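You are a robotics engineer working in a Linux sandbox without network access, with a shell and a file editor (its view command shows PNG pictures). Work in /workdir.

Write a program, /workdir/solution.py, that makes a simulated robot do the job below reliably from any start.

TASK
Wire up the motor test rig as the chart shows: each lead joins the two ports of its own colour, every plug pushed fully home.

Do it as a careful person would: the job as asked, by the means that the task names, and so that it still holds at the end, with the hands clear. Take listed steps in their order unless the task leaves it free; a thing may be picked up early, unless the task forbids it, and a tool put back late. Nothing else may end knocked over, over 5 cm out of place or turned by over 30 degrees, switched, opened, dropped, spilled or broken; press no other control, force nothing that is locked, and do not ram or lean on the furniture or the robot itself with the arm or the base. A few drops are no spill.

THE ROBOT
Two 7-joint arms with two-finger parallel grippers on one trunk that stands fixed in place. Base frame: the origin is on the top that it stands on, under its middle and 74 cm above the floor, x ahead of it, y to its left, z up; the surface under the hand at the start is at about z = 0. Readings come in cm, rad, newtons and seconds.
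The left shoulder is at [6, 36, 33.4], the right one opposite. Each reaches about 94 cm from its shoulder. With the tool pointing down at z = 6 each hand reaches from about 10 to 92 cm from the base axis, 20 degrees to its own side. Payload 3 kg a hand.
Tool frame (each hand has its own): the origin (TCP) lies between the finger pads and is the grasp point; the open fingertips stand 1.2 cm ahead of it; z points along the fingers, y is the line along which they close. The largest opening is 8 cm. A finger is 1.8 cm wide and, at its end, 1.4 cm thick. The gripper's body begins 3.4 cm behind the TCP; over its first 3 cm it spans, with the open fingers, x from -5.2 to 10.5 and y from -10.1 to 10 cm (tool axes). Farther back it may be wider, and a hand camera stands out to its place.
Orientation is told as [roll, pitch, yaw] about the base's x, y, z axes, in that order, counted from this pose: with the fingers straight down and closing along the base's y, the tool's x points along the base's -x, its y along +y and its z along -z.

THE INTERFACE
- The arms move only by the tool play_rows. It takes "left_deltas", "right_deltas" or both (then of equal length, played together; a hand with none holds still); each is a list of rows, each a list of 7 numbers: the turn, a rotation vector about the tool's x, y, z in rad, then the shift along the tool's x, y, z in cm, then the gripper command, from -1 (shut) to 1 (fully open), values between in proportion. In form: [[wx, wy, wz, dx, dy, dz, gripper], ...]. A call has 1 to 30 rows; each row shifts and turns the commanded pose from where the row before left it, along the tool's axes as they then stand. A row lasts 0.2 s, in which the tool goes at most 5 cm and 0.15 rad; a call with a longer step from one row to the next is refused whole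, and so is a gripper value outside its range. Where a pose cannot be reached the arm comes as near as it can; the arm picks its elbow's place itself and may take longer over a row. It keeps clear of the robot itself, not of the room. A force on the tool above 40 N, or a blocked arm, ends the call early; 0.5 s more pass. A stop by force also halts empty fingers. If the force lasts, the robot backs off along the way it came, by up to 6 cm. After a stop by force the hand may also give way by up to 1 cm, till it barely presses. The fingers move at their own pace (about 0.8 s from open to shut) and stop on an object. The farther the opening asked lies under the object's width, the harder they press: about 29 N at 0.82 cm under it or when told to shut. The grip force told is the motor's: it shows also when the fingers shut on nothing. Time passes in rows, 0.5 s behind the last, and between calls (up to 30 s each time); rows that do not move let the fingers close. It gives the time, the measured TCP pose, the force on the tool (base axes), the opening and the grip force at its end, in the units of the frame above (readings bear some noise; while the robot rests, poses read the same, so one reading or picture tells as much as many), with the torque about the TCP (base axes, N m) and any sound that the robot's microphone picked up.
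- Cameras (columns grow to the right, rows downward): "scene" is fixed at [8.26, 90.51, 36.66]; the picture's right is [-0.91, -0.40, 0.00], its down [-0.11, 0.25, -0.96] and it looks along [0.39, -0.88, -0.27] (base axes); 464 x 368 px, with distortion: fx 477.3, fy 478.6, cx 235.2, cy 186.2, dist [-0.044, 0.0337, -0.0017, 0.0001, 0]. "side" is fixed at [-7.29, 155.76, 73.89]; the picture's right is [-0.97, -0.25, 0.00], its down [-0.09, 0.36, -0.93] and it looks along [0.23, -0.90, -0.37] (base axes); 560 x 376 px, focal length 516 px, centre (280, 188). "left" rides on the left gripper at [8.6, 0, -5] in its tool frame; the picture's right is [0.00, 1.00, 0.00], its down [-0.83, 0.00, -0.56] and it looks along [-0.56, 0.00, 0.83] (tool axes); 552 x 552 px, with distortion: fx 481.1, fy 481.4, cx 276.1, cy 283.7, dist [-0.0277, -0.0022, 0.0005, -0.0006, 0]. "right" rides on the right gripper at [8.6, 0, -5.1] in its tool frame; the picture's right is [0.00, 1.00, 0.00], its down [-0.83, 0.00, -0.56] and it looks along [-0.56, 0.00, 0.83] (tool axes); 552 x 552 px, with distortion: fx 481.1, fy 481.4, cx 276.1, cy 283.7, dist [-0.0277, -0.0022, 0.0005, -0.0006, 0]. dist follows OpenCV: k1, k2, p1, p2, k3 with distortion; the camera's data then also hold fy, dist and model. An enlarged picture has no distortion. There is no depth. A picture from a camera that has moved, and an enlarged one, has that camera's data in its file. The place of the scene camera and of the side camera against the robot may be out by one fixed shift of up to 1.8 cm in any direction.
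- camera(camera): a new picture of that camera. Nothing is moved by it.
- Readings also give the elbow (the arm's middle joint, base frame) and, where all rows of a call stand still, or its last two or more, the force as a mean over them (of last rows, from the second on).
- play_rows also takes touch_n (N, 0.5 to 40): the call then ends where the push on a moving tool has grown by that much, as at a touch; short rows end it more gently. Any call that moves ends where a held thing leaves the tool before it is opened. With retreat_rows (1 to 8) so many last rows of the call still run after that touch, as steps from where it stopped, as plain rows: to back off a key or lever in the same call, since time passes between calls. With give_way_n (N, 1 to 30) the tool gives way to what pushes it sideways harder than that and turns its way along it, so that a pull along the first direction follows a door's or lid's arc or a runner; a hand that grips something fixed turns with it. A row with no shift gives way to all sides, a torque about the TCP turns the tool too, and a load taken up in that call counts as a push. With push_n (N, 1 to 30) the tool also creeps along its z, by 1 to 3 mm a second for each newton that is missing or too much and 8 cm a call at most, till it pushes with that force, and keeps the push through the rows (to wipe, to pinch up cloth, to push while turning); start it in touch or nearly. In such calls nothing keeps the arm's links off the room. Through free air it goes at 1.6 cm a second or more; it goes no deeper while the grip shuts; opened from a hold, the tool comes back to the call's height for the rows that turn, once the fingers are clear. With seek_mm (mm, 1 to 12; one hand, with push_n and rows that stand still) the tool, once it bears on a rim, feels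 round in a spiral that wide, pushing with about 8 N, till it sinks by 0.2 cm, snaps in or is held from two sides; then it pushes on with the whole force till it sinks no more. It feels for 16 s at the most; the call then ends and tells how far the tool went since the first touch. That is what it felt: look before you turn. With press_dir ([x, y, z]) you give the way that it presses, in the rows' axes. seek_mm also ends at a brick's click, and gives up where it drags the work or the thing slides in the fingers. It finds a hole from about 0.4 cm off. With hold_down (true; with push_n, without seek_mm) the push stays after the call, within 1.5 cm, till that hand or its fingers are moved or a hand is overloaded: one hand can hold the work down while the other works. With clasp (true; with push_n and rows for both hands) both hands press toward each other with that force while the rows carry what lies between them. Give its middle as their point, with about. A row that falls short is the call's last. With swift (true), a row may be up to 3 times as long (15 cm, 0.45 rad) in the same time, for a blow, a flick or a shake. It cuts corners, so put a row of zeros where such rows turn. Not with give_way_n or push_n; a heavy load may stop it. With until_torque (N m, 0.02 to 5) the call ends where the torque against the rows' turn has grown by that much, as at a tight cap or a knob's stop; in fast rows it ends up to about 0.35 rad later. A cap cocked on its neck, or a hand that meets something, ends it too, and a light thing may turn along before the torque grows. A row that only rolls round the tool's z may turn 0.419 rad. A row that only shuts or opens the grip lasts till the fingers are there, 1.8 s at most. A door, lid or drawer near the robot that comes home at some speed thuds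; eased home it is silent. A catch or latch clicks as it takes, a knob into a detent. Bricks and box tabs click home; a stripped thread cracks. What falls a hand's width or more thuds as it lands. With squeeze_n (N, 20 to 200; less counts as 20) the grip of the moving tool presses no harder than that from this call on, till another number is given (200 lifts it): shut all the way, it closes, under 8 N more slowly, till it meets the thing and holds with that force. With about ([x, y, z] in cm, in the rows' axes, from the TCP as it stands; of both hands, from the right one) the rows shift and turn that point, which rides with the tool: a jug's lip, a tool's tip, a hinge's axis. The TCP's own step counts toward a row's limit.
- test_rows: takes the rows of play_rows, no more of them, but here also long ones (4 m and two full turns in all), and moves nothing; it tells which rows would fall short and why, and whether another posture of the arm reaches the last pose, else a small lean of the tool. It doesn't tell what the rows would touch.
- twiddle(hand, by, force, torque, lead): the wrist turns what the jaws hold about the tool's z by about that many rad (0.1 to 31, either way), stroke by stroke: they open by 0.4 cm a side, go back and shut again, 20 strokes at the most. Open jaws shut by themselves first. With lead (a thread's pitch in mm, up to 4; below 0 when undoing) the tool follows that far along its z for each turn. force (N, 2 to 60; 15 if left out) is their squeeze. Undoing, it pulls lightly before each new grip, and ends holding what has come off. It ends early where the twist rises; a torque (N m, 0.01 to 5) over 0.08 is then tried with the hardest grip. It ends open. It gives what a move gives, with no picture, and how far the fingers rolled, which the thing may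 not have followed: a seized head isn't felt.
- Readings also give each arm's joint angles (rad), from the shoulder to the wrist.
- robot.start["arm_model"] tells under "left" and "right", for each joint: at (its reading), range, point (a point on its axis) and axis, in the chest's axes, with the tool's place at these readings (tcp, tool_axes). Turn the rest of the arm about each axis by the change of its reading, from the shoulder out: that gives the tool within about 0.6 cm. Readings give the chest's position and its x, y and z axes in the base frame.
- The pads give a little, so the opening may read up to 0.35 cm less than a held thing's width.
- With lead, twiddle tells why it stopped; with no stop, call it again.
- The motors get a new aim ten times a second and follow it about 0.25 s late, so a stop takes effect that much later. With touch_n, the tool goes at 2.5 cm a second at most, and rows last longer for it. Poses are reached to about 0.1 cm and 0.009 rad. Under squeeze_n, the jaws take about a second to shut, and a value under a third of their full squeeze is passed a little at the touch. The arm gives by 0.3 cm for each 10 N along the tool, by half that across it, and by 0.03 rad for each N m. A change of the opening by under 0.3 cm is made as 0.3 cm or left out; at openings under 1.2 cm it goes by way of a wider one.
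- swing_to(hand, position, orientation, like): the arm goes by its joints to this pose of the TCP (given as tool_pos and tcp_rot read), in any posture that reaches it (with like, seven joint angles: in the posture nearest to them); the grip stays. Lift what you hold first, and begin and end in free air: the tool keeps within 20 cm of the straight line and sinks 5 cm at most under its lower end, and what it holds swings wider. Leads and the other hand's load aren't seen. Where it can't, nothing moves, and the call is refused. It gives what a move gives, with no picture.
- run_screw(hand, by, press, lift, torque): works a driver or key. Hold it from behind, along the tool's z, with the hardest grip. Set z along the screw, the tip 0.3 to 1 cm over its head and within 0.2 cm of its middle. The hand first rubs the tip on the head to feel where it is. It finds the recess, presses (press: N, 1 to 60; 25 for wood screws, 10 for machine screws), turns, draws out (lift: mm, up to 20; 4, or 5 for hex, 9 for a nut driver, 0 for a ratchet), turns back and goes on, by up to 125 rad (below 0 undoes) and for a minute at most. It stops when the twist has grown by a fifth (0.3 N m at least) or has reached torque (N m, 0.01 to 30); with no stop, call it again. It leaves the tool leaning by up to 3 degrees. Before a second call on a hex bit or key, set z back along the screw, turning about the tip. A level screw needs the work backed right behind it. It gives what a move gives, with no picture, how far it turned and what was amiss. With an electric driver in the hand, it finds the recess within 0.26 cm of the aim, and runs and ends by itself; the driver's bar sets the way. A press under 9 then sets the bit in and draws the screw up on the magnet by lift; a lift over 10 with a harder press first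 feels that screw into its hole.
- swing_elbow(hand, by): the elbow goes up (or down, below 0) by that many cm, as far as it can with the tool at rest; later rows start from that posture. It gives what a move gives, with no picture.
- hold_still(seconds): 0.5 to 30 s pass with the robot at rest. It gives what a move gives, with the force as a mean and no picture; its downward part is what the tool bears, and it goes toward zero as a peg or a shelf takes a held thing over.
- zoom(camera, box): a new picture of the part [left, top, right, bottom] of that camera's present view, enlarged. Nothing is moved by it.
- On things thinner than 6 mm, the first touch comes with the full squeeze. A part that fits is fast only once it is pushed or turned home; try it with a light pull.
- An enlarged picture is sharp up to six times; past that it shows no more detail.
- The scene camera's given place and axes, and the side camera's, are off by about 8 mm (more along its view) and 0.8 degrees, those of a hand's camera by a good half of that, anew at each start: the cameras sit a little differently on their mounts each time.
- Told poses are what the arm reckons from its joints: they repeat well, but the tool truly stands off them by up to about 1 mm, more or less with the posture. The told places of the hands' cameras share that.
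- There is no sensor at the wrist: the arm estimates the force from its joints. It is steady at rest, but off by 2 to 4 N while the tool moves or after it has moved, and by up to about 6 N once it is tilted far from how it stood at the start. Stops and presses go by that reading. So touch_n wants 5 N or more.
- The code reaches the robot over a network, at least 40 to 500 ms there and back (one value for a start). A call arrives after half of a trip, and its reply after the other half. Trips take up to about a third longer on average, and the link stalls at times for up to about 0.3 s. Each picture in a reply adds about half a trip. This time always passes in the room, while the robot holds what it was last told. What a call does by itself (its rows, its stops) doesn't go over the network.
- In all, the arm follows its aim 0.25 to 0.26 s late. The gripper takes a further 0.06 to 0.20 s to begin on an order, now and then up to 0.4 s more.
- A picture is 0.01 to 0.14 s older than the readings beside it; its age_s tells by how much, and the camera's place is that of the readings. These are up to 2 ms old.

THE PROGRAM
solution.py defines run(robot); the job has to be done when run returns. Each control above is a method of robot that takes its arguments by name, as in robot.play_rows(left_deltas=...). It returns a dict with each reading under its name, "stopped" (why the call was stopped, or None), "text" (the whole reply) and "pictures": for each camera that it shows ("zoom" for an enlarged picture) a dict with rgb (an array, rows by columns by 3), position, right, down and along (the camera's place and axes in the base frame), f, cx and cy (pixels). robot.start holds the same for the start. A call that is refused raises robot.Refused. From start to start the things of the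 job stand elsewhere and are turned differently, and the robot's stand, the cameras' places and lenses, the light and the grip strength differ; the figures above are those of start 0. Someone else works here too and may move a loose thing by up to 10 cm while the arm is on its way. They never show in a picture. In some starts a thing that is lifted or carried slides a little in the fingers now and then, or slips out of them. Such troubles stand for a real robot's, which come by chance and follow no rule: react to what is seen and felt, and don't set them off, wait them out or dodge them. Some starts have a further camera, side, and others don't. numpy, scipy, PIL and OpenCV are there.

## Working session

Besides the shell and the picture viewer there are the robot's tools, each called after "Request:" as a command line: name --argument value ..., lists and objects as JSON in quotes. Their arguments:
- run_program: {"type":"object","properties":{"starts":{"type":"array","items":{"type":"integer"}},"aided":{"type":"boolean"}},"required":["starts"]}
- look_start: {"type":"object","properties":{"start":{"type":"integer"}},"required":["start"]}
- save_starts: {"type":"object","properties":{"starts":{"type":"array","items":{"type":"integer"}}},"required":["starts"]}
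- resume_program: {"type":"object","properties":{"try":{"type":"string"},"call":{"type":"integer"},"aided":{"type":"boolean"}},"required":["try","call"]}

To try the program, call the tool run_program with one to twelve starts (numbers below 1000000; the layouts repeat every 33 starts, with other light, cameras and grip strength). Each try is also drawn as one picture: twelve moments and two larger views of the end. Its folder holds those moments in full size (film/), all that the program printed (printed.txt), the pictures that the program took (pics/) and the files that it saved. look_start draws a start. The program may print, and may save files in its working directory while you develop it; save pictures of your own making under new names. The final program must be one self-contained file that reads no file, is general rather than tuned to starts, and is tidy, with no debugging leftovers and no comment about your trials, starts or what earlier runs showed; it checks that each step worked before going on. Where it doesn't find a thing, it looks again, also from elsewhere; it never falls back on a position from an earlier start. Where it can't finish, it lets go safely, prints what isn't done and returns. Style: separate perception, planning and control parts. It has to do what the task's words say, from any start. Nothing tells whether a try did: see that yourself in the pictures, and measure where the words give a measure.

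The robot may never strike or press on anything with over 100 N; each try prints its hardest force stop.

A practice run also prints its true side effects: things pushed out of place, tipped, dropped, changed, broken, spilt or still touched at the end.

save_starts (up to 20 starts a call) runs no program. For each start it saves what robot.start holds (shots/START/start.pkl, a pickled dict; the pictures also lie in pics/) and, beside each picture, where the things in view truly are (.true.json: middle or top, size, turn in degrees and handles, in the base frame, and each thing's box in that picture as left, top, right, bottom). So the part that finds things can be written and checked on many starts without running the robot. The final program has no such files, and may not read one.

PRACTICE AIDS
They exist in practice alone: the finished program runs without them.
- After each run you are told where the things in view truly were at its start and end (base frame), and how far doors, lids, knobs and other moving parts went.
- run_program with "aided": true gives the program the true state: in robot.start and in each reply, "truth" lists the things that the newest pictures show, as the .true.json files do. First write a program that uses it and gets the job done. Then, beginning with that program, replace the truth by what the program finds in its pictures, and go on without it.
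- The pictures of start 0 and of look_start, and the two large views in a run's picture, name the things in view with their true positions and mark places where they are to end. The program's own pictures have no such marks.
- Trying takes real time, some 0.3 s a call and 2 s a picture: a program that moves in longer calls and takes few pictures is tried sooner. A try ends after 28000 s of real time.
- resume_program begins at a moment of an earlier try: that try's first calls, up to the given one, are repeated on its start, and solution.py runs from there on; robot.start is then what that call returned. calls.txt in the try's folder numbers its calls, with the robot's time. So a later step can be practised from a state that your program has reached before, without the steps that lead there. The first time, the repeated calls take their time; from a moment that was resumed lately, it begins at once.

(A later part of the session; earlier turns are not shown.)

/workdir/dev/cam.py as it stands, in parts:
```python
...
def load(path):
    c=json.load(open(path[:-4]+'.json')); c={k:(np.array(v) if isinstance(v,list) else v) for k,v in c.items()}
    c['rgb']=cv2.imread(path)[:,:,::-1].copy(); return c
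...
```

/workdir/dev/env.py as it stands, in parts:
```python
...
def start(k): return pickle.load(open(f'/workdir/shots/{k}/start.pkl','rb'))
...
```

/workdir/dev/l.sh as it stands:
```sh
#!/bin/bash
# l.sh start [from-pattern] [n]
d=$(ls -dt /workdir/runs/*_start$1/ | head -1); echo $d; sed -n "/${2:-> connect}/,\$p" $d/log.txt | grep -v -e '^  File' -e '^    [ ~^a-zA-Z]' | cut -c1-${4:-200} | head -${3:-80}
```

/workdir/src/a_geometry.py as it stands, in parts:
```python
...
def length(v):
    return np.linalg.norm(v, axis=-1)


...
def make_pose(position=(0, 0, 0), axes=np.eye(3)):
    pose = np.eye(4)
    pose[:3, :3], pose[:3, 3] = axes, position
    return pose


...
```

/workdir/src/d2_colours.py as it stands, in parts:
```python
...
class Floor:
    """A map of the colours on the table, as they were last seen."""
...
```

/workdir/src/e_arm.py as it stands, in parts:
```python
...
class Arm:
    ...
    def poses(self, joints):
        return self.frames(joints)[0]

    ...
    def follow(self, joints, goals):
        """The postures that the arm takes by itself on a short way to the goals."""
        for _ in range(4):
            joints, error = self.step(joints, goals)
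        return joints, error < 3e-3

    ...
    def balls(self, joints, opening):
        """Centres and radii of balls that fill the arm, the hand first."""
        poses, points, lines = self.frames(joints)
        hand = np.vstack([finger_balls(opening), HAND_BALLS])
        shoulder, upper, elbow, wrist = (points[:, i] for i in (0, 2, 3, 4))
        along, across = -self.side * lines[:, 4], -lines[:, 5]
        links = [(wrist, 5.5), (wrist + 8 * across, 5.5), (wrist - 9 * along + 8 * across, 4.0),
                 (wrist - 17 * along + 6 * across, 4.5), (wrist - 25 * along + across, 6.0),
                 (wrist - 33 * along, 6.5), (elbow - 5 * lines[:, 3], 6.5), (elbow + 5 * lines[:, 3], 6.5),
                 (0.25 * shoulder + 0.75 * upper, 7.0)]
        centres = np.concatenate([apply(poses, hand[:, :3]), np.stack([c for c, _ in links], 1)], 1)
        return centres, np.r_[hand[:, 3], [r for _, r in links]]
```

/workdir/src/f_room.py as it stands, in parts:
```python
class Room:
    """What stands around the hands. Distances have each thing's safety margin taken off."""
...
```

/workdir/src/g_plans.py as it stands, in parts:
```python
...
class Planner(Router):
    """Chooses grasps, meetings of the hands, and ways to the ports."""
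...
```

```bash
cd /workdir && cat src/d1_rig.py src/d2_colours.py src/d3_plugs.py dev/env.py dev/f.py
```

```text
def find_rig(view):
    """The rig's rough pose from the pattern of its ports, or None."""
    step, height = 0.1, PORT_PLACES[4, 2]
    points = grid(view.place - 30, view.place + 30, step, height)
    brightness = np.log(view.sample(points).max(-1) + 15)
    rims = np.zeros(brightness.shape, np.float32)
    for inner, outer in zip(ring((DISC_RADIUS - 0.13) / step, 16), ring((DISC_RADIUS + 0.2) / step, 16)):
        rims += np.clip(moved(brightness, inner) - moved(brightness, outer), -0.2, 0.35) / (16 * 0.35)
    rims = cv2.dilate(rims * view.shows(points), np.ones((7, 7)))[::2, ::2]
    score, pose = best_placing(rims, points[::2, ::2], PORT_PLACES, np.ones(len(PORTS)), np.arange(-180, 180, 2))
    return pose if score > 0.45 else None


def find_chart(floor):
    """The pose of the chart's foot, where the bare table ends in a straight edge, or None."""
    half = CHART_WIDTH / 2
    edge, beyond = np.linspace(1 - half, half - 1, 20), [s * (half + d) for s in (-1, 1) for d in (1, 2, 3, 4)]
    spots = [(-0.5, y, 0) for y in edge] + [(0.5, y, 0) for y in edge] + [(0.7, y, 0) for y in beyond]
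    weights = np.r_[np.ones(20), -np.ones(20), np.ones(8)]
    bare = cv2.blur((2 * floor.shares["table"] - 1) * floor.seen, (2, 2))[::2, ::2]
    score, pose = best_placing(bare, floor.points[::2, ::2], spots, weights, np.arange(-30, 31))
    return pose if score > 0.55 else None


def best_placing(image, points, spots, weights, degrees):
    """The score and the pose on the table at which the spots meet the image's highest weighted mean."""
    step, best = points[1, 0, 0] - points[0, 0, 0], (-np.inf, None)
    for pose in (turn("z", yaw * DEG) for yaw in degrees):
        score = sum(w * moved(image, spot / step) for w, spot in zip(weights, apply(pose, spots))) / len(weights)
        score = cv2.blur(score, (2, 2))
        if score.max() > best[0]:
            best = (score.max(), shifted(pose, points.reshape(-1, 3)[score.argmax()] * (1, 1, 0)))
    return best


def moved(image, by):
    """The image in which each pixel holds the value found `by` (rows, columns) away."""
    return cv2.warpAffine(image, np.float32([[1, 0, -by[1]], [0, 1, -by[0]]]), image.shape[::-1])


def locate_discs(view, places, reach):
    """The middles of the ports' discs, which lie off their places by about one common shift
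    within reach; NaN where a disc is not seen."""
    brightness = cv2.GaussianBlur(view.image.max(-1), (0, 0), 0.7)

    def snap(middles, reach, step):
        shifts = grid((-reach, -reach), (reach, reach), step, 0).reshape(-1, 1, 1, 3)
        inner, outer = (view.sample(shifts + middles[:, None] + ring(DISC_RADIUS + d, 12), brightness)
                        for d in (-0.12, 0.15))
        return middles + shifts[np.clip(np.log((inner + 15) / (outer + 15)), -0.2, 0.3).sum((1, 2)).argmax(), 0]

    rays, radii = ring(1.0), DISC_RADIUS + np.linspace(-0.16, 0.16, 33)
    terms = np.column_stack([rays[:, :2], np.ones(len(rays))])
    discs = []
    for place in snap(places, reach, 0.13):
        place = snap(place[None], 0.42, 0.07)[0]
        for _ in range(2):
            drop = -np.gradient(view.sample(place + rays[:, None] * radii[:, None], brightness), axis=1)
            drop = np.maximum(drop - 0.5 * drop.max(1, keepdims=True), 0) + 1e-9
            fit, misses = robust_fit(terms, drop @ radii / drop.sum(1), 0.015)
            place = place + (*fit[:2], 0)
        good = np.mean(np.abs(misses) < 0.035) > 0.7 and view.shows(place + 1.2 * rays).all()
        discs.append(place if good else np.full(3, np.nan))
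    return np.array(discs)


def robust_fit(terms, values, scale):
    """Linear least squares that heeds outliers little: the factors and what is left over."""
    weights = np.ones(len(values))
    for widening in (8, 4, 2, 1, 1, 1):
        factors = np.linalg.lstsq(terms * weights[:, None], values * weights, rcond=None)[0]
        misses = values - terms @ factors
        weights = (1 + (misses / (scale * widening)) ** 2) ** -0.5
    return factors, misses


def small_pose(values):
    return make_pose(values[:3], Rotation.from_rotvec(values[3:]).as_matrix())


def calibrate(views, rig):
    """The camera's mount and the rig's pose that fit the ports in all views of one hand."""
    spread = np.array([0.5, 0.5, 0.5, 0.012, 0.012, 0.012, 2, 2, 0.05, 1e-3, 1e-3, 0.05])
    values = np.zeros(12)

    def places(x):
        for view in views:
            view.pose = view.told @ small_pose(x[:6])
        return apply(rig @ small_pose(x[6:]), PORT_PLACES)

    def misfit(x):
        ports = places(x)
        errors = [view.project(ports[seen]) - pixels for view, (seen, pixels) in zip(views, sightings)]
        return np.r_[np.concatenate(errors).ravel() / 3, x / spread]

    for reach in (2.6, 0.26):
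        ports, sightings = places(values), []
        for view in views:
            discs = locate_discs(view, ports, reach)
            seen = np.isfinite(discs[:, 0])
            seen &= seen.sum() >= 5
            sightings.append((seen, view.project(discs[seen])))
        if sum(seen.any() for seen, _ in sightings) < 3:
            raise Trouble("too few ports were seen")
        fit = least_squares(misfit, values, x_scale=spread, loss="soft_l1", f_scale=0.7)
        values = fit.x
    places(values)
    return small_pose(values[:6]), rig @ small_pose(values[6:])
def chroma(rgb):
    """log(R/G) and log(B/G), which shade and brightness leave nearly alone."""
    logs = np.log(rgb + 8)
    return logs[..., ::2] - logs[..., 1:2]


def lightness(rgb):
    return np.log(rgb + 8).mean(-1)


def soft_step(x):
    return 0.5 + 0.5 * np.tanh(x)


class Palette:
    """How one camera shows colours, gauged on the rig's grey plate and on the table around it."""

    HUES = {"red": (0.89, -0.11), "orange": (0.53, -0.71), "yellow": (0.09, -0.94), "blue": (-0.32, 0.68)}

    def __init__(self, view, rig):
        plate = view.sample(apply(rig, grid((-10, -10), (-6, 0), 0.5, RIG_PLATE[1][2]).reshape(-1, 3)))
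        around = apply(rig, grid((-24, -20), (5, 26), 0.7, 0).reshape(-1, 3))
        table = view.sample(around[view.shows(around) & (box_distance(apply(inverse(rig), around), *RIG_PLATE) > 1)])
        self.grey = np.median(chroma(plate), 0)
        self.tints = {"grey": np.zeros(2), "table": np.median(chroma(table), 0) - self.grey, **self.HUES}
        self.level = np.median(lightness(table))

    def port_colour(self, view, place):
        face = np.median(view.sample(place + ring(0.62)), 0)
        name = min(["grey", *self.HUES], key=lambda name: length(chroma(face) - self.grey - self.tints[name]))
        if name == "grey":
            return "white" if lightness(face) > self.level else "black"
        return name

    def shares(self, image):
        """For each colour, how far each pixel has it (0 to 1)."""
        image = cv2.GaussianBlur(image, (0, 0), 0.7)
        tint = chroma(image) - self.grey.astype(np.float32)
        clipped = soft_step((image - 245) / 5)
        fits = {}
        for name, centre in self.tints.items():
            strength = np.clip(tint @ unit(centre) / length(centre), 0.7, 1.5) if name in self.HUES else np.float32(1)
            misses = tint - strength[..., None] * np.float32(centre)
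            misses[..., 0] *= 1 - clipped[..., 0] * (misses[..., 0] < 0)
            misses[..., 1] *= 1 - 0.4 * clipped[..., 1] * (misses[..., 1] > 0)
            fits[name] = 1 / (0.006 + (misses ** 2).sum(-1, dtype=np.float32)) ** 2
        total = sum(fits.values())
        shares = {name: fit / total for name, fit in fits.items()}
        light = lightness(image) - self.level
        nearby = [cv2.GaussianBlur(cv2.resize(a, (24, 24), interpolation=cv2.INTER_AREA), (0, 0), 1.5)
                  for a in (light * shares["table"], shares["table"] + 0.03)]
        light -= cv2.resize(nearby[0] / nearby[1], light.shape[::-1])
        shares["white"] = shares["grey"] * soft_step((light + 0.05) / 0.25)
        dark = shares["table"] * soft_step((-0.55 - light) / 0.15)
        shares["black"] = shares["grey"] * soft_step((-0.3 - light) / 0.25) + dark
        shares["table"] -= dark
        shares["brass"] = shares["yellow"] + shares["orange"]
        return {name: np.float32(share) for name, share in shares.items()}


class Floor:
    """A map of the colours on the table, as they were last seen."""

    STEP = 0.2

    def __init__(self):
        self.points = grid((-6, -54), (70, 50), self.STEP, 0.2)
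        self.seen = np.zeros(self.points.shape[:2], np.float32)
        self.shares = {name: 0 * self.seen for name in ("table", *COLOURS)}

    def take_in(self, view):
        shown = view.shows(self.points)
        self.seen[shown] = 1
        for name, share in self.shares.items():
            share[shown] = view.sample(self.points[shown], view.shares[name])

    def sample(self, points, image):
        return lookup(image, (points - self.points[0, 0])[..., 1::-1] / self.STEP)
def lying_poses(middles, yaws, shape, slopes=0.0):
    """Plug poses with the body's middle at these places; the pin points along the yaw."""
    yaws, slopes = np.broadcast_arrays(yaws, slopes)
    poses = np.tile(np.eye(4), (len(yaws), 1, 1))
    poses[:, :3, :3] = Rotation.from_euler("yz", np.column_stack([-90 * DEG - slopes, yaws + np.pi])).as_matrix()
    poses[:, :3, 3] = middles + shape.middle * poses[:, :3, 2]
    return poses


def plug_scores(view, shape, poses):
    """How much the picture looks like a plug at each pose (1 at best), and how much of it is in view."""
    tips, axes = poses[:, None, :3, 3], poses[:, None, :3, 2]
    across = unit(np.cross(axes, tips - view.place))

    def share(colour, stations, widths, peak=False):
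        aside = np.array([side * w for w in widths for side in (-1, 1)])[:, None]
        points = (tips - np.reshape(stations, (-1, 1)) * axes)[:, :, None] + aside * across[:, None]
        seen = view.shows(points)
        values = view.sample(points, view.shares[colour]) * seen
        if peak:
            return values.max(2).mean(1)
        return values.sum((1, 2)) / (seen.sum((1, 2)) + 0.5)

    colour, r = shape.colour, shape.radius
    stations = np.linspace(shape.pin + 0.2, shape.shoulder - 0.15, 5)
    body = share(colour, stations, (0.12, r - 0.17))
    pin = share(shape.pin_colour, np.linspace(0.15, shape.pin - 0.3, 3), (0.1,), peak=True)
    cable = share(colour, shape.end + np.array([0.1, 0.8, 1.2]), (0.08, 0.3), peak=True)
    flanks = share(colour, stations, (r + 0.22, r + 0.45))
    ends = share(colour, (shape.pin - 0.7, shape.pin - 0.4, shape.neck + 0.15, shape.end), (r,))
    ahead = share(colour, (-0.4, -0.8), (0.08, 0.3), peak=True)
    score = body * (0.62 + 0.2 * pin + 0.18 * cable) - 0.7 * flanks - 0.35 * ends - 0.12 * ahead
    return score, view.shows(tips - stations[:, None] * axes).mean(1)


def polish(score, start, spread, random, rounds=5, count=120):
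    """Climb from start to the values that score best, by ever narrower random trials."""
    best = np.array(start, float)
    for narrowing in 0.55 ** np.arange(rounds):
        trials = best + np.vstack([0 * best, random.normal(0, narrowing, (count, len(best))) * spread])
        scores = score(trials)
        best = trials[scores.argmax()]
    return best, scores.max()


def find_plugs(view, shape, room, least=0.5):
    """(score, pose) of the plugs of one colour that lie in view, the best first."""
    points = grid(view.place - 32, view.place + 32, 0.2, 0)
    points[..., 2] = room.floor_height(points) + shape.radius
    share = view.sample(points, view.shares[shape.colour]) * view.shows(points)
    blobs = cv2.GaussianBlur(share, (0, 0), 1.5) - cv2.GaussianBlur(share, (0, 0), 6)
    ridge = (blobs > 0.25) & (blobs > cv2.dilate(blobs, np.ones((3, 3))) - 0.04)
    middles = points[ridge][np.argsort(-blobs[ridge])]
    middles = middles[room.in_sight(middles, view.place)][:1000]
    yaws = np.arange(0, 360, 15) * DEG
    scores = np.array([plug_scores(view, shape, lying_poses(middles, np.full(len(middles), yaw), shape))[0]
                       for yaw in yaws]).reshape(len(yaws), -1) if len(middles) else np.zeros((1, 1))
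    random, found = np.random.default_rng(0), []
    while scores.max() > 0.6 * least and len(found) < 6:
        yaw, index = np.unravel_index(scores.argmax(), scores.shape)
        middle = middles[index]
        scores[:, length(middles - middle) < 1.0] = 0

        def poses(x):
            return lying_poses(middle + x[:, :3], x[:, 3], shape)

        x, score = max((polish(lambda x: np.prod(plug_scores(view, shape, poses(x)), 0),
                               (0, 0, 0, yaws[yaw] + half), (0.2, 0.2, 0, 0.1), random) for half in (0, np.pi)),
                       key=lambda result: result[1])
        found.append((score, poses(x[None])[0]))
    return distinct([(score, pose) for score, pose in found if score > least], shape)


def distinct(found, shape):
    """The best of each cluster of (score, pose), the best first."""
    kept = []
    for score, pose in sorted(found, key=lambda plug: -plug[0]):
        if all(length(shape.centre(pose) - shape.centre(near)) > 1.1 for _, near in kept):
            kept.append((score, pose))
    return kept


def outline(view, pose, rings, spacing=0.08):
    """Points (in the plug's frame) on the outline of a round part, with the outline's outward normals."""
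    points = np.concatenate([ring(radius, 32) - behind * UP for behind, radius in rings])
    pixels = view.project(apply(pose, points))
    hull = cv2.convexHull(np.float32(pixels), returnPoints=False)[:, 0]
    hull = np.r_[hull, hull[0]]
    sides = np.diff(pixels[hull], axis=0)
    way = np.r_[0, np.cumsum(length(sides))]
    marks = np.arange(0, way[-1], spacing * view.scale(pose[:3, 3]))
    normals = unit(sides[np.searchsorted(way, marks, "right") - 1, ::-1] * (1, -1))
    return np.column_stack([np.interp(marks, way, points[hull, i]) for i in range(3)]), normals


def edge_terms(view, shape, pose, reach):
    """For points on the plug's outline: how a small move of the plug shifts them outward, their normals,
    and how far out the picture has the edge (cm; NaN where it has none)."""
    parts = [(shape.colour, [(shape.pin, shape.radius), (shape.shoulder, shape.radius), (shape.neck, 0.25)], 1e3)]
    if not shape.keyed:
        parts.append((shape.pin_colour, [(0.05, 0.13), (0.2, 0.2), (shape.pin, 0.2)], shape.pin - 0.35))
    scale, offsets, rows = view.scale(shape.centre(pose)), np.linspace(-1, 1, 41) * (reach + 0.06), []
    for colour, rings, limit in parts:
        points, normals = outline(view, pose, rings)
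        used = view.shows(apply(pose, points)) & (-points[:, 2] < limit) & (-points[:, 2] < shape.neck - 0.05)
        points, normals = points[used], normals[used]
        pixels = view.project(apply(pose, points))
        share = lookup(view.shares[colour], pixels[:, None] + normals[:, None] * offsets[:, None] * scale)
        sums = np.cumsum(share - 0.5, 1)
        width = max(int(0.11 / (offsets[1] - offsets[0])), 3)
        padded = np.pad(sums, ((0, 0), (width, width)), "edge")
        steps = (2 * sums - padded[:, :-2 * width] - padded[:, 2 * width:]) / width
        at = np.clip((steps - 0.2 * np.abs(offsets) / reach).argmax(1), 1, len(offsets) - 2)
        before, peak, after = (np.take_along_axis(steps, at[:, None] + d, 1)[:, 0] for d in (-1, 0, 1))
        fraction = np.clip((before - after) / np.minimum(2 * (before + after - 2 * peak), -1e-6), -0.5, 0.5)
        found = np.where(peak > 0.35, offsets[at] + (fraction + 0.5) * (offsets[1] - offsets[0]), np.nan)
        moves = [view.project(apply(pose @ shape.nudge(0.01 * axis), points)) - pixels for axis in np.eye(5)]
        rows.append(((np.array(moves) * normals).sum(-1).T / (0.01 * scale), normals, found))
    return [np.concatenate(column) for column in zip(*rows)]


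def fit_plug(views, doubts, shape, guess, spread, first=np.zeros(5)):
    """Lay the plug's outline on the pictures. doubts tells by how much each view may be shifted (cm), and
    spread by how much the guess may be off (as in PlugShape.nudge). Gives the pose and, for each view,
    the share of the outline that fits."""
    values = np.r_[first, np.zeros(3 * len(views))]
    spread = np.r_[spread, np.ravel([(doubt, doubt, 0.03) for doubt in doubts])]
    for reach in (0.45, 0.35, 0.22, 0.15, 0.12):
        terms, misses = [], []
        for i, view in enumerate(views):
            slide = values[5 + 3 * i:7 + 3 * i] @ view.pose[:3, :2].T
            moves, normals, found = edge_terms(view, shape, shifted(guess @ shape.nudge(values[:5]), slide), reach)
            terms.append(np.pad(moves, ((0, 0), (0, 3 * len(views)))))
            terms[-1][:, 5 + 3 * i:8 + 3 * i] = np.column_stack([normals, np.ones(len(normals))])
            misses.append(found - values[7 + 3 * i])
        valid = np.isfinite(np.concatenate(misses))
        all_terms, all_misses = np.concatenate(terms)[valid], np.concatenate(misses)[valid]
        change = np.zeros(len(values))
        for noise in reach * np.array([1, 0.5, 0.3, 0.2, 0.15]):
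            weights = 1 / (0.05 ** 2 * (1 + ((all_misses - all_terms @ change) / noise) ** 2))
            change = np.linalg.solve(all_terms.T * weights @ all_terms + np.diag(spread ** -2.0),
                                     all_terms.T * weights @ all_misses - values / spread ** 2)
        values += change
    fits = [np.sum(np.abs(miss - term @ change) < 0.045) / (len(miss) + 10) for term, miss in zip(terms, misses)]
    return guess @ shape.nudge(values[:5]), fits


def track_plug(views, doubts, shape, guess, spread):
    """Like fit_plug, but from a rough guess; also gives each view's score."""
    def poses(trials):
        return np.array([guess @ shape.nudge(values) for values in trials])

    def score(trials):
        stack = poses(trials)
        return sum(plug_scores(view, shape, stack)[0] for view in views) - 0.01 * ((trials / spread) ** 2).sum(1)

    rough, _ = polish(score, np.zeros(5), spread, np.random.default_rng(0), count=250)
    pose, fits = fit_plug(views, doubts, shape, guess, spread, rough)
    return pose, fits
import sys,glob,pickle,json,time
for _p in sorted(glob.glob('/workdir/src/*.py')): exec(compile(open(_p).read(),_p,'exec'))
np.set_printoptions(precision=2,suppress=True,linewidth=170)
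def start(k): return pickle.load(open(f'/workdir/shots/{k}/start.pkl','rb'))
def loadpic(path):
    c=json.load(open(path[:-4]+'.json')); c['rgb']=cv2.imread(path)[:,:,::-1].copy(); return c
def survey(k):
    return pickle.load(open(sorted(glob.glob(f'/workdir/runs/*_start{k}/survey.pkl'))[-1],'rb'))
def save(ims,cols,path='/workdir/dev/a.png',scale=1):
    h=max(i.shape[0] for i in ims); w=max(i.shape[1] for i in ims); out=[]
    for i in ims:
        if i.ndim==2: i=np.dstack([i]*3)
        o=np.zeros((h+2,w+2,3),np.uint8); o[:i.shape[0],:i.shape[1]]=np.clip(i,0,255); out.append(o)
    while len(out)%cols: out.append(out[0]*0)
    a=np.vstack([np.hstack(out[i:i+cols]) for i in range(0,len(out),cols)])
    cv2.imwrite(path,cv2.resize(a,None,fx=scale,fy=scale,interpolation=cv2.INTER_AREA)[:,:,::-1])
def own_balls(tool,opening):
    b=finger_balls(opening); return apply(tool,b[:,:3]),b[:,3]+0.15
CAL=pickle.load(open('/workdir/dev/cal.pkl','rb'))
def views_of(k,tags=('over',)):
    L=survey(k); P={h:Palette(View(p,CAL[k][h][0],own_balls(T,8)),CAL[k][h][1]) for t,h,p,_,T in L if t=='mid'}
    return [View(p,CAL[k][h][0],own_balls(T,8),P[h]) for t,h,p,_,T in L if t in tags]
def true_plugs(k):
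    T={}
    for l in survey(k):
        for t in l[3]:
            if t['name'].endswith('plug'): T[(t['name'],tuple(t['centre']))]=t
    return list(T.values())

def room_of(k,V=None):
    room=Room(); room.rig=CAL[k]['left'][1]; F=Floor()
    for v in (V or views_of(k))[::-1]: F.take_in(v)
    room.chart=find_chart(F); return room,F
def draw_plug(im,v,sh,pose,S=1,col=(255,0,255)):
    for rings in ([(sh.pin,sh.radius),(sh.shoulder,sh.radius),(sh.neck,.25)],[(0.05,.13),(.2,.2),(sh.pin,.2)]):
        p,_=outline(v,pose,rings); u=(v.project(apply(pose,p))+.5)*S-.5
        for x in u: cv2.circle(im,np.round(x).astype(int).tolist(),1,col,-1)
def unpack(d):
    P=None
    if d['palette']: P=Palette.__new__(Palette); P.__dict__.update(d['palette'])
    R=d['pose']; pic=dict(rgb=cv2.imdecode(d['jpg'],1)[:,:,::-1],position=R[:3,3],right=R[:3,0],down=R[:3,1],along=R[:3,2],f=d['focal'][0],fy=d['focal'][1],cx=d['centre'][0],cy=d['centre'][1],dist=d['dist'])
    return View(pic,np.eye(4),d['balls'],P)
def rundir(x=None):
    import os
    L=sorted(glob.glob(f'/workdir/runs/*_start{x}' if x is not None and '_' not in str(x) else f'/workdir/runs/{x or "*"}'),key=os.path.getmtime); return L[-1]
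def fits_of(x=None): return pickle.load(open(rundir(x)+'/fits.pkl','rb'))
exec(open('/workdir/dev/env.py').read())
# usage: f.py start[:i,j,..] ...   [-s shows shares]
ims=[]; A=[a for a in sys.argv[1:] if a[0]!='-']
for a in A:
    x,_,idx=a.partition(':'); F=fits_of(x)
    for i in ([int(j) for j in idx.split(',')] if idx else range(len(F))):
        f=F[i]; sh=PlugShape(f['colour'])
        for d in f['views'][:None if '-a' in sys.argv else 1]:
            v=unpack(d); im=np.clip(v.image*1.2,0,255); im[v.depth<v.local(f['pose'][:3,3])[2]]*=0.8
            draw_plug(im,v,sh,f['guess'],1,(0,255,0)); draw_plug(im,v,sh,f['pose']); cv2.putText(im,f'{x}:{i}',(5,25),0,.8,(255,255,255),2); ims.append(im)
            if '-s' in sys.argv: ims.append(np.dstack([v.shares[sh.colour],v.shares[sh.pin_colour],v.shares['table']*.4])*255)
save(ims,min(len(ims),4),scale=.62 if len(ims)>2 else 1)
```

```bash
cd /workdir && ls runs | tail -8 && dev/l.sh 0 "> connect" 60 220; cat dev/t15.py; ls runs/028_start0 runs/028_start0/film
```

```text
025_start29
025_start30
025_start31
025_start32
026_start0
027_start0
028_start0
029_start0
/workdir/runs/029_start0/
exec(open('dev/env.py').read())
k=0; V=views_of(k); room,F=room_of(k,V); P=Planner(start(k),room,F)
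def eul(p): return (Rotation.from_matrix(p[:3,:3]@TOOL_DOWN).as_euler('xyz')/DEG).round()
for col,port in (('orange',2),('red',10)):
    sh=PlugShape(col); pl=distinct([p for v in V for p in find_plugs(v,sh,room)],sh)[0][1]
    t=time.time(); pk=P.picks(sh,pl); print(col,time.time()-t,[(round(p[0],1),p[1],np.round(p[2],1)) for p in pk[:4]],pk[0][3][:3,3])
    h=pk[0][1]; hold=centred(inverse(pk[0][3])@pl); seat=seated_pose(room.rig,port,sh)
    for d in GRIP_DEPTHS:
        t=time.time(); w=P.insertions(other(h),seat,inline_hold(sh,d),ROLLS); print(d,round(time.time()-t,1),[(round(x[0],1),eul(x[2])[2]) for x in w[:5]])
        if w: break
    for anchor in (None,seat[:3,3]+1.38*UP):
      for flip in (0,np.pi):
        hold=centred(inverse(P.pin_grasp(sh,pl,flip,0))@pl)
        t=time.time(); M=P.meetings(h,Load(sh,hold,anchor),inline_hold(sh,d),ROLLS,pl[:3,3]); print('meet',flip,round(time.time()-t,1),len(M))
        for c,g,r,hv in M[:2]:
            a=P.arms[h].poses(g[None])[0]; b=P.arms[other(h)].poses(hv[None])[0]; print('  ',round(c,1),round(r/DEG),a[:3,3],a[:3,2],a[:3,0],b[:3,2],b[:3,0])
    t=time.time(); f,ps=next(P.lay_downs(other(h),sh,seat[:3,3],w[0][2],w[0][3])); print('lay',time.time()-t,ps[0][:3,3])
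runs/028_start0:
calls.txt
film
film.png
fits.pkl
log.txt
pics
printed.txt
solution.py

runs/028_start0/film:
00_0s.png
01_12s.png
02_25s.png
03_31s.png
04_45s.png
05_57s.png
06_71s.png
07_83s.png
08_93s.png
09_99s.png
10_111s.png
11_122s.pngsed: can't read /workdir/runs/029_start0//log.txt: No such file or directory
```

View /workdir/start0/pics/000_scene.png

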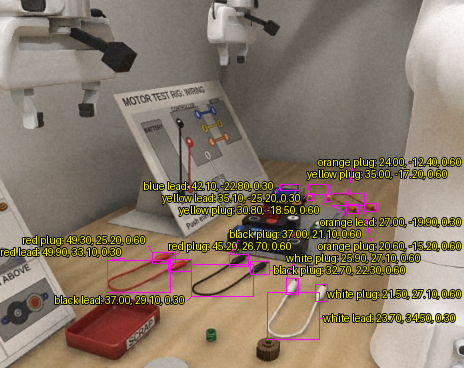

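```bash
cd /workdir && sed -n '/> connect/,$p' runs/028_start0/log.txt | grep -v -e '^  File' -e '^    [ ~^a-zA-Z]' | cut -c1-200 | head -70; cat runs/029_start0/printed.txt | cut -c1-300 | head -20; python3 - <<'E'
import pickle,numpy as np
s=pickle.load(open('/workdir/shots/0/start.pkl','rb'))
np.set_printoptions(precision=2,suppress=True,linewidth=170)
for h in('left','right'):
    m=s['arm_model'][h]
    print(h,np.array(m['at']));print(np.c_[np.array(m['range']),np.array(m['point']),np.array(m['axis'])]);print(m['tcp'])
E
```

```text
> connect orange cpu 11
> pick_up orange . cpu 11
> inspect orange cpu 11
   #48 t71 swin r [ 32.66 -21.94  26.55] [14 15 35] w 8.0 F [ 2. -0. -2.]   
   #49 t73 swin r [ 26.91 -14.03  25.64] [ 0 34  0] w 8.0 F [ 2. -1. -1.]   
   #50 camera {'camera': 'right'}
   #51 zoom {'camera': 'right', 'box': [187, 188, 326, 327]}
   fit 0 orange [ 20.52 -15.05   0.55] slope 0 moved [0.   0.01 0.22] [ 0.   -0.01] fits [0.92] | err [-0.08  0.15 -0.05] 90
   #52 t75 play r [ 26.92 -14.05  25.63] [ 0 34  0] w 3.5 F [ 2. -1. -1.]   
   #53 t77 swin r [ 41.6  -16.01  18.02] [-10  25 105] w 3.5 F [ 2. -1.  1.]   
   #54 t80 swin r [27.16 -8.86  7.8 ] [ 10  11 -94] w 3.5 F [ 1. -0. -0.]   
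   #55 t81 swin r [ 19.73 -14.04   6.37] [  0   8 -52] w 3.5 F [ 2. -1. -0.]   
   #56 zoom {'camera': 'right', 'box': [162, 252, 385, 475]}
   fit 1 orange [ 20.49 -15.01   0.55] slope 2 moved [-0.01 -0.    0.05] [ 0.03 -0.  ] fits [0.83 0.91] | err [-0.11  0.19 -0.05] 90
   #57 t83 play r [ 19.33 -13.5    2.38] [  0   8 -52] w 2.0 F [ 1. -1. -0.]   
   #58 t84 play r [ 19.32 -13.52   1.45] [  0   8 -52] w 2.0 F [ 1. -1.  1.]   
   #59 t85 play r [ 19.32 -13.52   1.45] [  0   8 -52] w 0.25 F [ 1. -1.  1.]   
   #60 t86 play r [ 19.24 -13.46   4.4 ] [  0   8 -52] w 0.25 F [ 1.  1. -0.]   
   #61 t88 play r [ 19.56 -13.74   9.21] [  0   8 -52] w 0.25 F [ 1.  0. -2.]   
> hand_over right . 2 cpu 12
   #62 swing_to REFUSED it found no way there; nothing moved
   #63 t90 swin r [32.6  -8.04 10.78] [ 20  13 -97] w 0.25 F [ 0. -1.  0.]   
   #64 t91 swin r [ 43.06 -15.49  13.73] [  27   16 -145] w 0.25 F [0. 2. 1.]   
   #65 t94 swin r [ 33.51 -28.3   16.73] [ 35  -4 133] w 0.25 F [ 2. -0. -1.]   
   #66 t95 swin r [ 24.88 -19.72  24.7 ] [ 57 -30  87] w 0.25 F [ 0. -2. -2.]   
   #67 t96 play l [37.03 36.   28.97] [  0   0 -90] w 4.0 F [-0. -0.  1.]   
   #68 t99 swin l [38.48  7.7  31.18] [-37  -7 -12] w 4.0 F [2. 3. 0.]   
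   #69 t101 swin l [ 25.3  -12.6   28.92] [ 1 57 82] w 4.0 F [4. 1. 0.]   
   #70 zoom {'camera': 'left', 'box': [173, 189, 416, 432]}
   fit 2 orange [ 24.39 -17.81  25.33] slope -33 moved [-0.08  0.    0.05] [ 0.01 -0.01] fits [0.58] | err [-0.11 -0.01 -0.17] 57
   #71 t103 play l [ 24.55 -16.64  26.09] [ 0 57 81] w 4.0 F [2. 2. 2.]   
   #72 t105 play l [ 24.63 -16.58  26.06] [-1 56 81] w 1.08 F [1. 2. 2.]   
   #73 t106 play r [ 24.89 -19.73  24.69] [ 57 -30  87] w 2.97 F [ 0. -2. -2.]   
   #74 t107 play r [ 29.06 -21.39  27.06] [ 57 -30  87] w 2.97 F [ 0.  1. -4.]   
   #75 t108 swin r [ 37.04 -35.98  29.02] [ 0  0 90] w 2.97 F [ 2.  0. -1.]   
> measure_hold left orange . cpu 12
   #76 zoom {'camera': 'left', 'box': [185, 310, 415, 541]}
   fit 3 orange [ 24.34 -17.77  25.37] slope -31 moved [ 0.09  0.1  -0.02] [ 0.04 -0.  ] fits [0.77] | err [-0.16  0.03 -0.03] 57
> plug_in left . 2 cpu 13
> lay_down left . . . . cpu 13
   #77 t111 swin l [ 23.14 -15.4   26.81] [-53  31  22] w 1.08 F [ 3.  1. -0.]   
   #78 t115 swin l [ 21.68 -15.57  26.54] [-32 -41 -52] w 1.08 F [1. 1. 1.]   
   #79 t118 swin l [ 21.41 -17.32  25.43] [  23  -26 -159] w 1.08 F [0. 2. 1.]   
   #80 t120 swin l [ 21.6  -19.2   24.14] [ 18  -1 138] w 1.08 F [0. 2. 2.]   
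   #81 t121 swin l [ 21.74 -20.29  23.36] [  6   1 105] w 1.08 F [-0.  0.  2.]   
   #82 swing_to REFUSED it found no way there; nothing moved
   #83 swing_to REFUSED it found no way there; nothing moved
   #84 swing_to REFUSED it found no way there; nothing moved
   #85 t122 swin l [ 21.91 -20.36  23.3 ] [  5   1 103] w 1.08 F [-2.  0.  2.]   
   #86 swing_to REFUSED it found no way there; nothing moved
Traceback (most recent call last):
Refused: it found no way there; nothing moved

During handling of the above exception, another exception occurred:

Traceback (most recent call last):
Refused: it found no way there; nothing moved

During handling of the above exception, another exception occurred:

Traceback (most recent call last):
Refused: it found no way there; nothing moved

During handling of the above exception, another exception occurred:

Traceback (most recent call last):
Refused: it found no way there; nothing moved

During handling of the above exception, another exception occurred:

[ 0.39  0.36  0.94  2.05 -0.25  0.89 -3.03] [2.48 1.37 1.93 0.99 2.61 1.46 0.61] [18.1, 23.92, 61.2] [-9.0, -36.5, 62.38] [ 0.02 -0.73 -0.02  2.84 -0.02  1.03 -1.55]
[1.72] [5.27]
(0, 0, 0, 0, 0, 0) every row is in reach
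(0, 0, 0.2, 0, 0, 0) every row is in reach
(0, 0, -0.2, 0, 0, 0) every row is in reach
(0, 0, 0, 0, 0, 4) every row is in reach
(0, 0, 0, 0, 0, -4) left hand would fall short: row 1 (row 1: the arm would meet the other arm; short by 3.0 cm and 0.0 rad; no clear posture reaches the last pose from here; it does with the tool turned by [0.052, -0.262, 0.0] rad about the base axes)
(0, 0, 0, 4, 0, 0) left hand would fall short: row 1 (row 1: the arm would meet the other arm; short by 3.9 cm and 0.0 rad; no clear posture reaches the last pose from here; it does with the tool turned by [-0.14, -0.227, 0.017] rad about the base axes)
(0, 0, 0, -4, 0, 0) every row is in reach
(0, 0, 0, 0, 4, 0) left hand would fall short: row 1 (row 1: the arm would meet the other arm; short by 1.1 cm and 0.0 rad; no clear posture reaches the last pose from here; it does with the tool turned by [-0.227, 0.14, 0.017] rad about the base axes)
(0, 0, 0, 0, -4, 0) every row is in reach
left [-0.16 -0.19  0.    2.45  0.    0.89 -0.16]
[[-2.86  2.86  6.   36.    0.    0.    0.   -1.  ]
 [-1.73  1.73  6.   36.    0.   -0.16  0.99  0.  ]
 [-2.86  2.86  0.06 35.01 31.02  0.19  0.03 -0.98]
 [ 0.1   3.04  8.05 36.31 32.6  -0.16  0.99  0.  ]
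 [-2.86  2.86 42.58 41.93 14.74 -0.77 -0.12  0.63]
 [-0.58  3.12 42.58 41.93 14.74 -0.16  0.99 -0.  ]
 [-3.65  2.08 51.25 43.34  4.03  0.    0.    1.  ]]
[51.24, 43.33, -5.97]
right [ 0.31 -0.07  0.1   2.18  0.01  1.04  0.4 ]
[[ -2.86   2.86   6.   -36.     0.     0.     0.     1.  ]
 [ -1.73   1.73   6.   -36.     0.    -0.31   0.95   0.  ]
 [ -2.86   2.86   3.81 -36.7   31.52  -0.07  -0.02   1.  ]
 [  0.1    3.04  11.36 -33.43  32.12  -0.4    0.92  -0.01]
 [ -2.86   2.86  45.57 -18.69  19.66   0.79   0.34  -0.51]
 [ -0.58   3.12  45.57 -18.69  19.66  -0.39   0.92   0.  ]
 [ -3.65   2.08  53.67 -15.21   8.98   0.     0.    -1.  ]]
[53.68, -15.2, -1.02]
```

View /workdir/runs/028_start0/film.png

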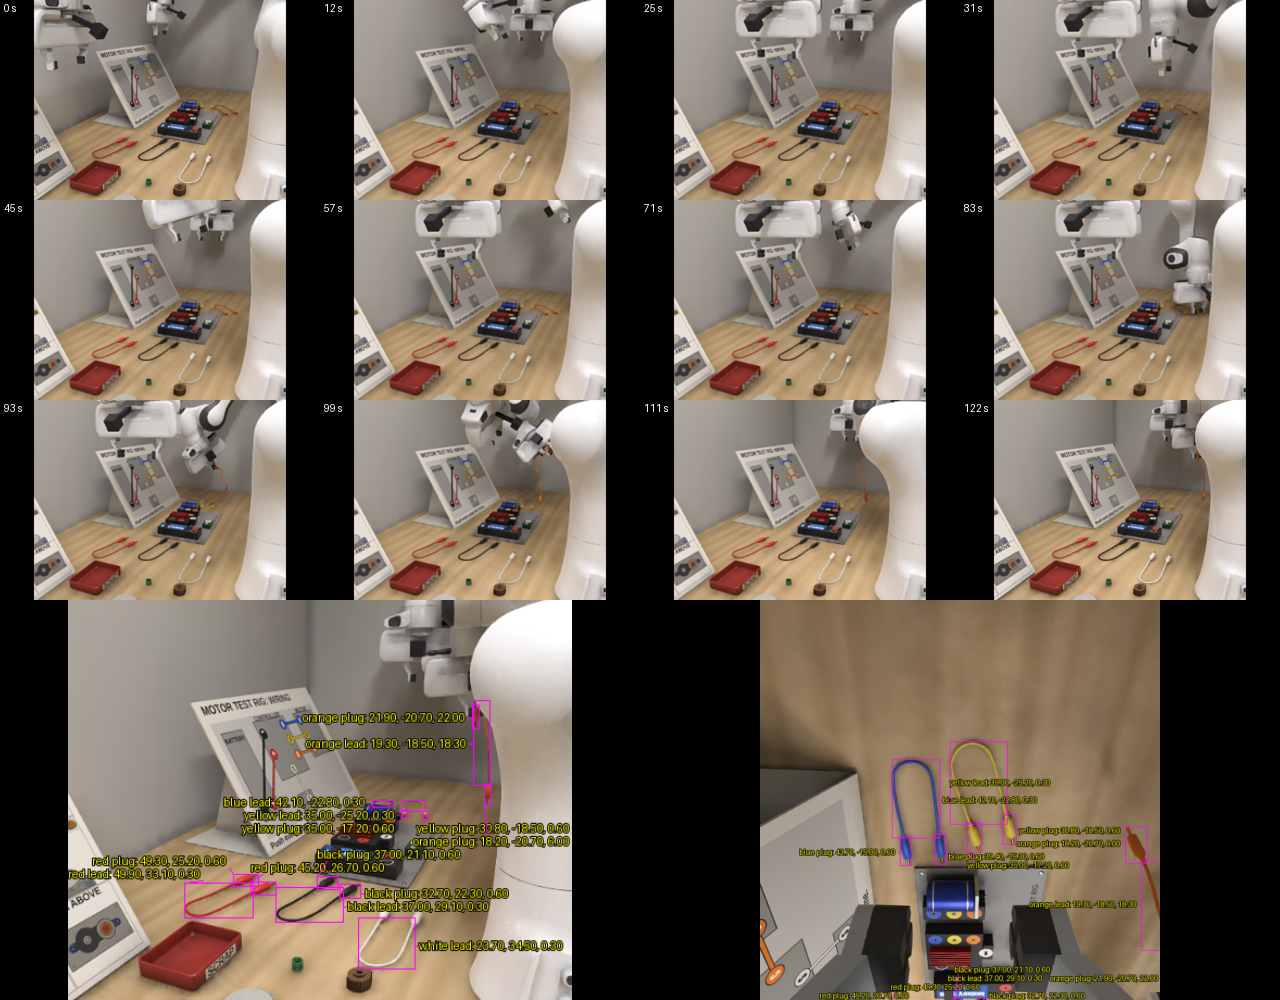

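```bash
cd /workdir && cat > dev/t16.py <<'E'
exec(open('dev/env.py').read())
P=Planner(start(0),Room(),Floor()); A=P.arms['left']; B=P.arms['right']
q=np.array([0.39,0.36,0.94,2.05,-0.25,0.89,-3.03]); r=np.array([0.02,-0.73,-0.02,2.84,-0.02,1.03,-1.55])
T=A.poses(q[None])[0]
for d in ((0,0,0),(0,0,4),(0,0,-1),(0,0,-4),(0.1,0,0),(4,0,0),(-4,0,0),(0,2.9,0),(0,4,0),(0,-4,0)):
    j,_=A.follow(q[None],T@make_pose(d))
    a,ra=A.balls(j,1); b,rb=B.balls(r[None],3)
    D=length(a[0][:,None]-b[0])-ra[:,None]-rb; n=len(ra)-12
    i,k=np.unravel_index(D.argmin(),D.shape); i2,k2=np.unravel_index(D[n:,n:].argmin(),D[n:,n:].shape)
    print(d,round(D.min(),1),i-n,k-n,'links',round(D[n:,n:].min(),1),i2,k2)
E
python3 dev/t16.py; sed -i 's/along, across = -self.side \* lines\[:, 4\], -lines\[:, 5\]/along, across = -self.side * lines[:, 4], lines[:, 5]/' src/e_arm.py; echo; python3 dev/t16.py
```

```text
(0, 0, 0) 5.7 -4 -31 links 6.4 2 3
(0, 0, 4) 7.6 2 3 links 7.6 2 3
(0, 0, -1) 5.1 -4 -31 links 6.3 2 3
(0, 0, -4) 4.3 -4 -31 links 6.1 2 3
(0.1, 0, 0) 5.6 -4 -31 links 6.3 2 3
(4, 0, 0) 2.5 2 3 links 2.5 2 3
(-4, 0, 0) 9.1 -4 -31 links 10.4 2 3
(0, 2.9, 0) 6.8 2 3 links 6.8 2 3
(0, 4, 0) 7.0 2 3 links 7.0 2 3
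(0, -4, 0) 5.7 -4 -31 links 6.7 2 3

(0, 0, 0) -0.9 2 4 links -0.9 2 4
(0, 0, 4) 1.1 2 4 links 1.1 2 4
(0, 0, -1) -1.2 2 4 links -1.2 2 4
(0, 0, -4) -1.4 2 4 links -1.4 2 4
(0.1, 0, 0) -1.0 2 4 links -1.0 2 4
(4, 0, 0) -4.3 2 4 links -4.3 2 4
(-4, 0, 0) 2.9 2 4 links 2.9 2 4
(0, 2.9, 0) 0.1 2 4 links 0.1 2 4
(0, 4, 0) 0.7 2 4 links 0.7 2 4
(0, -4, 0) -1.0 2 4 links -1.0 2 4
```

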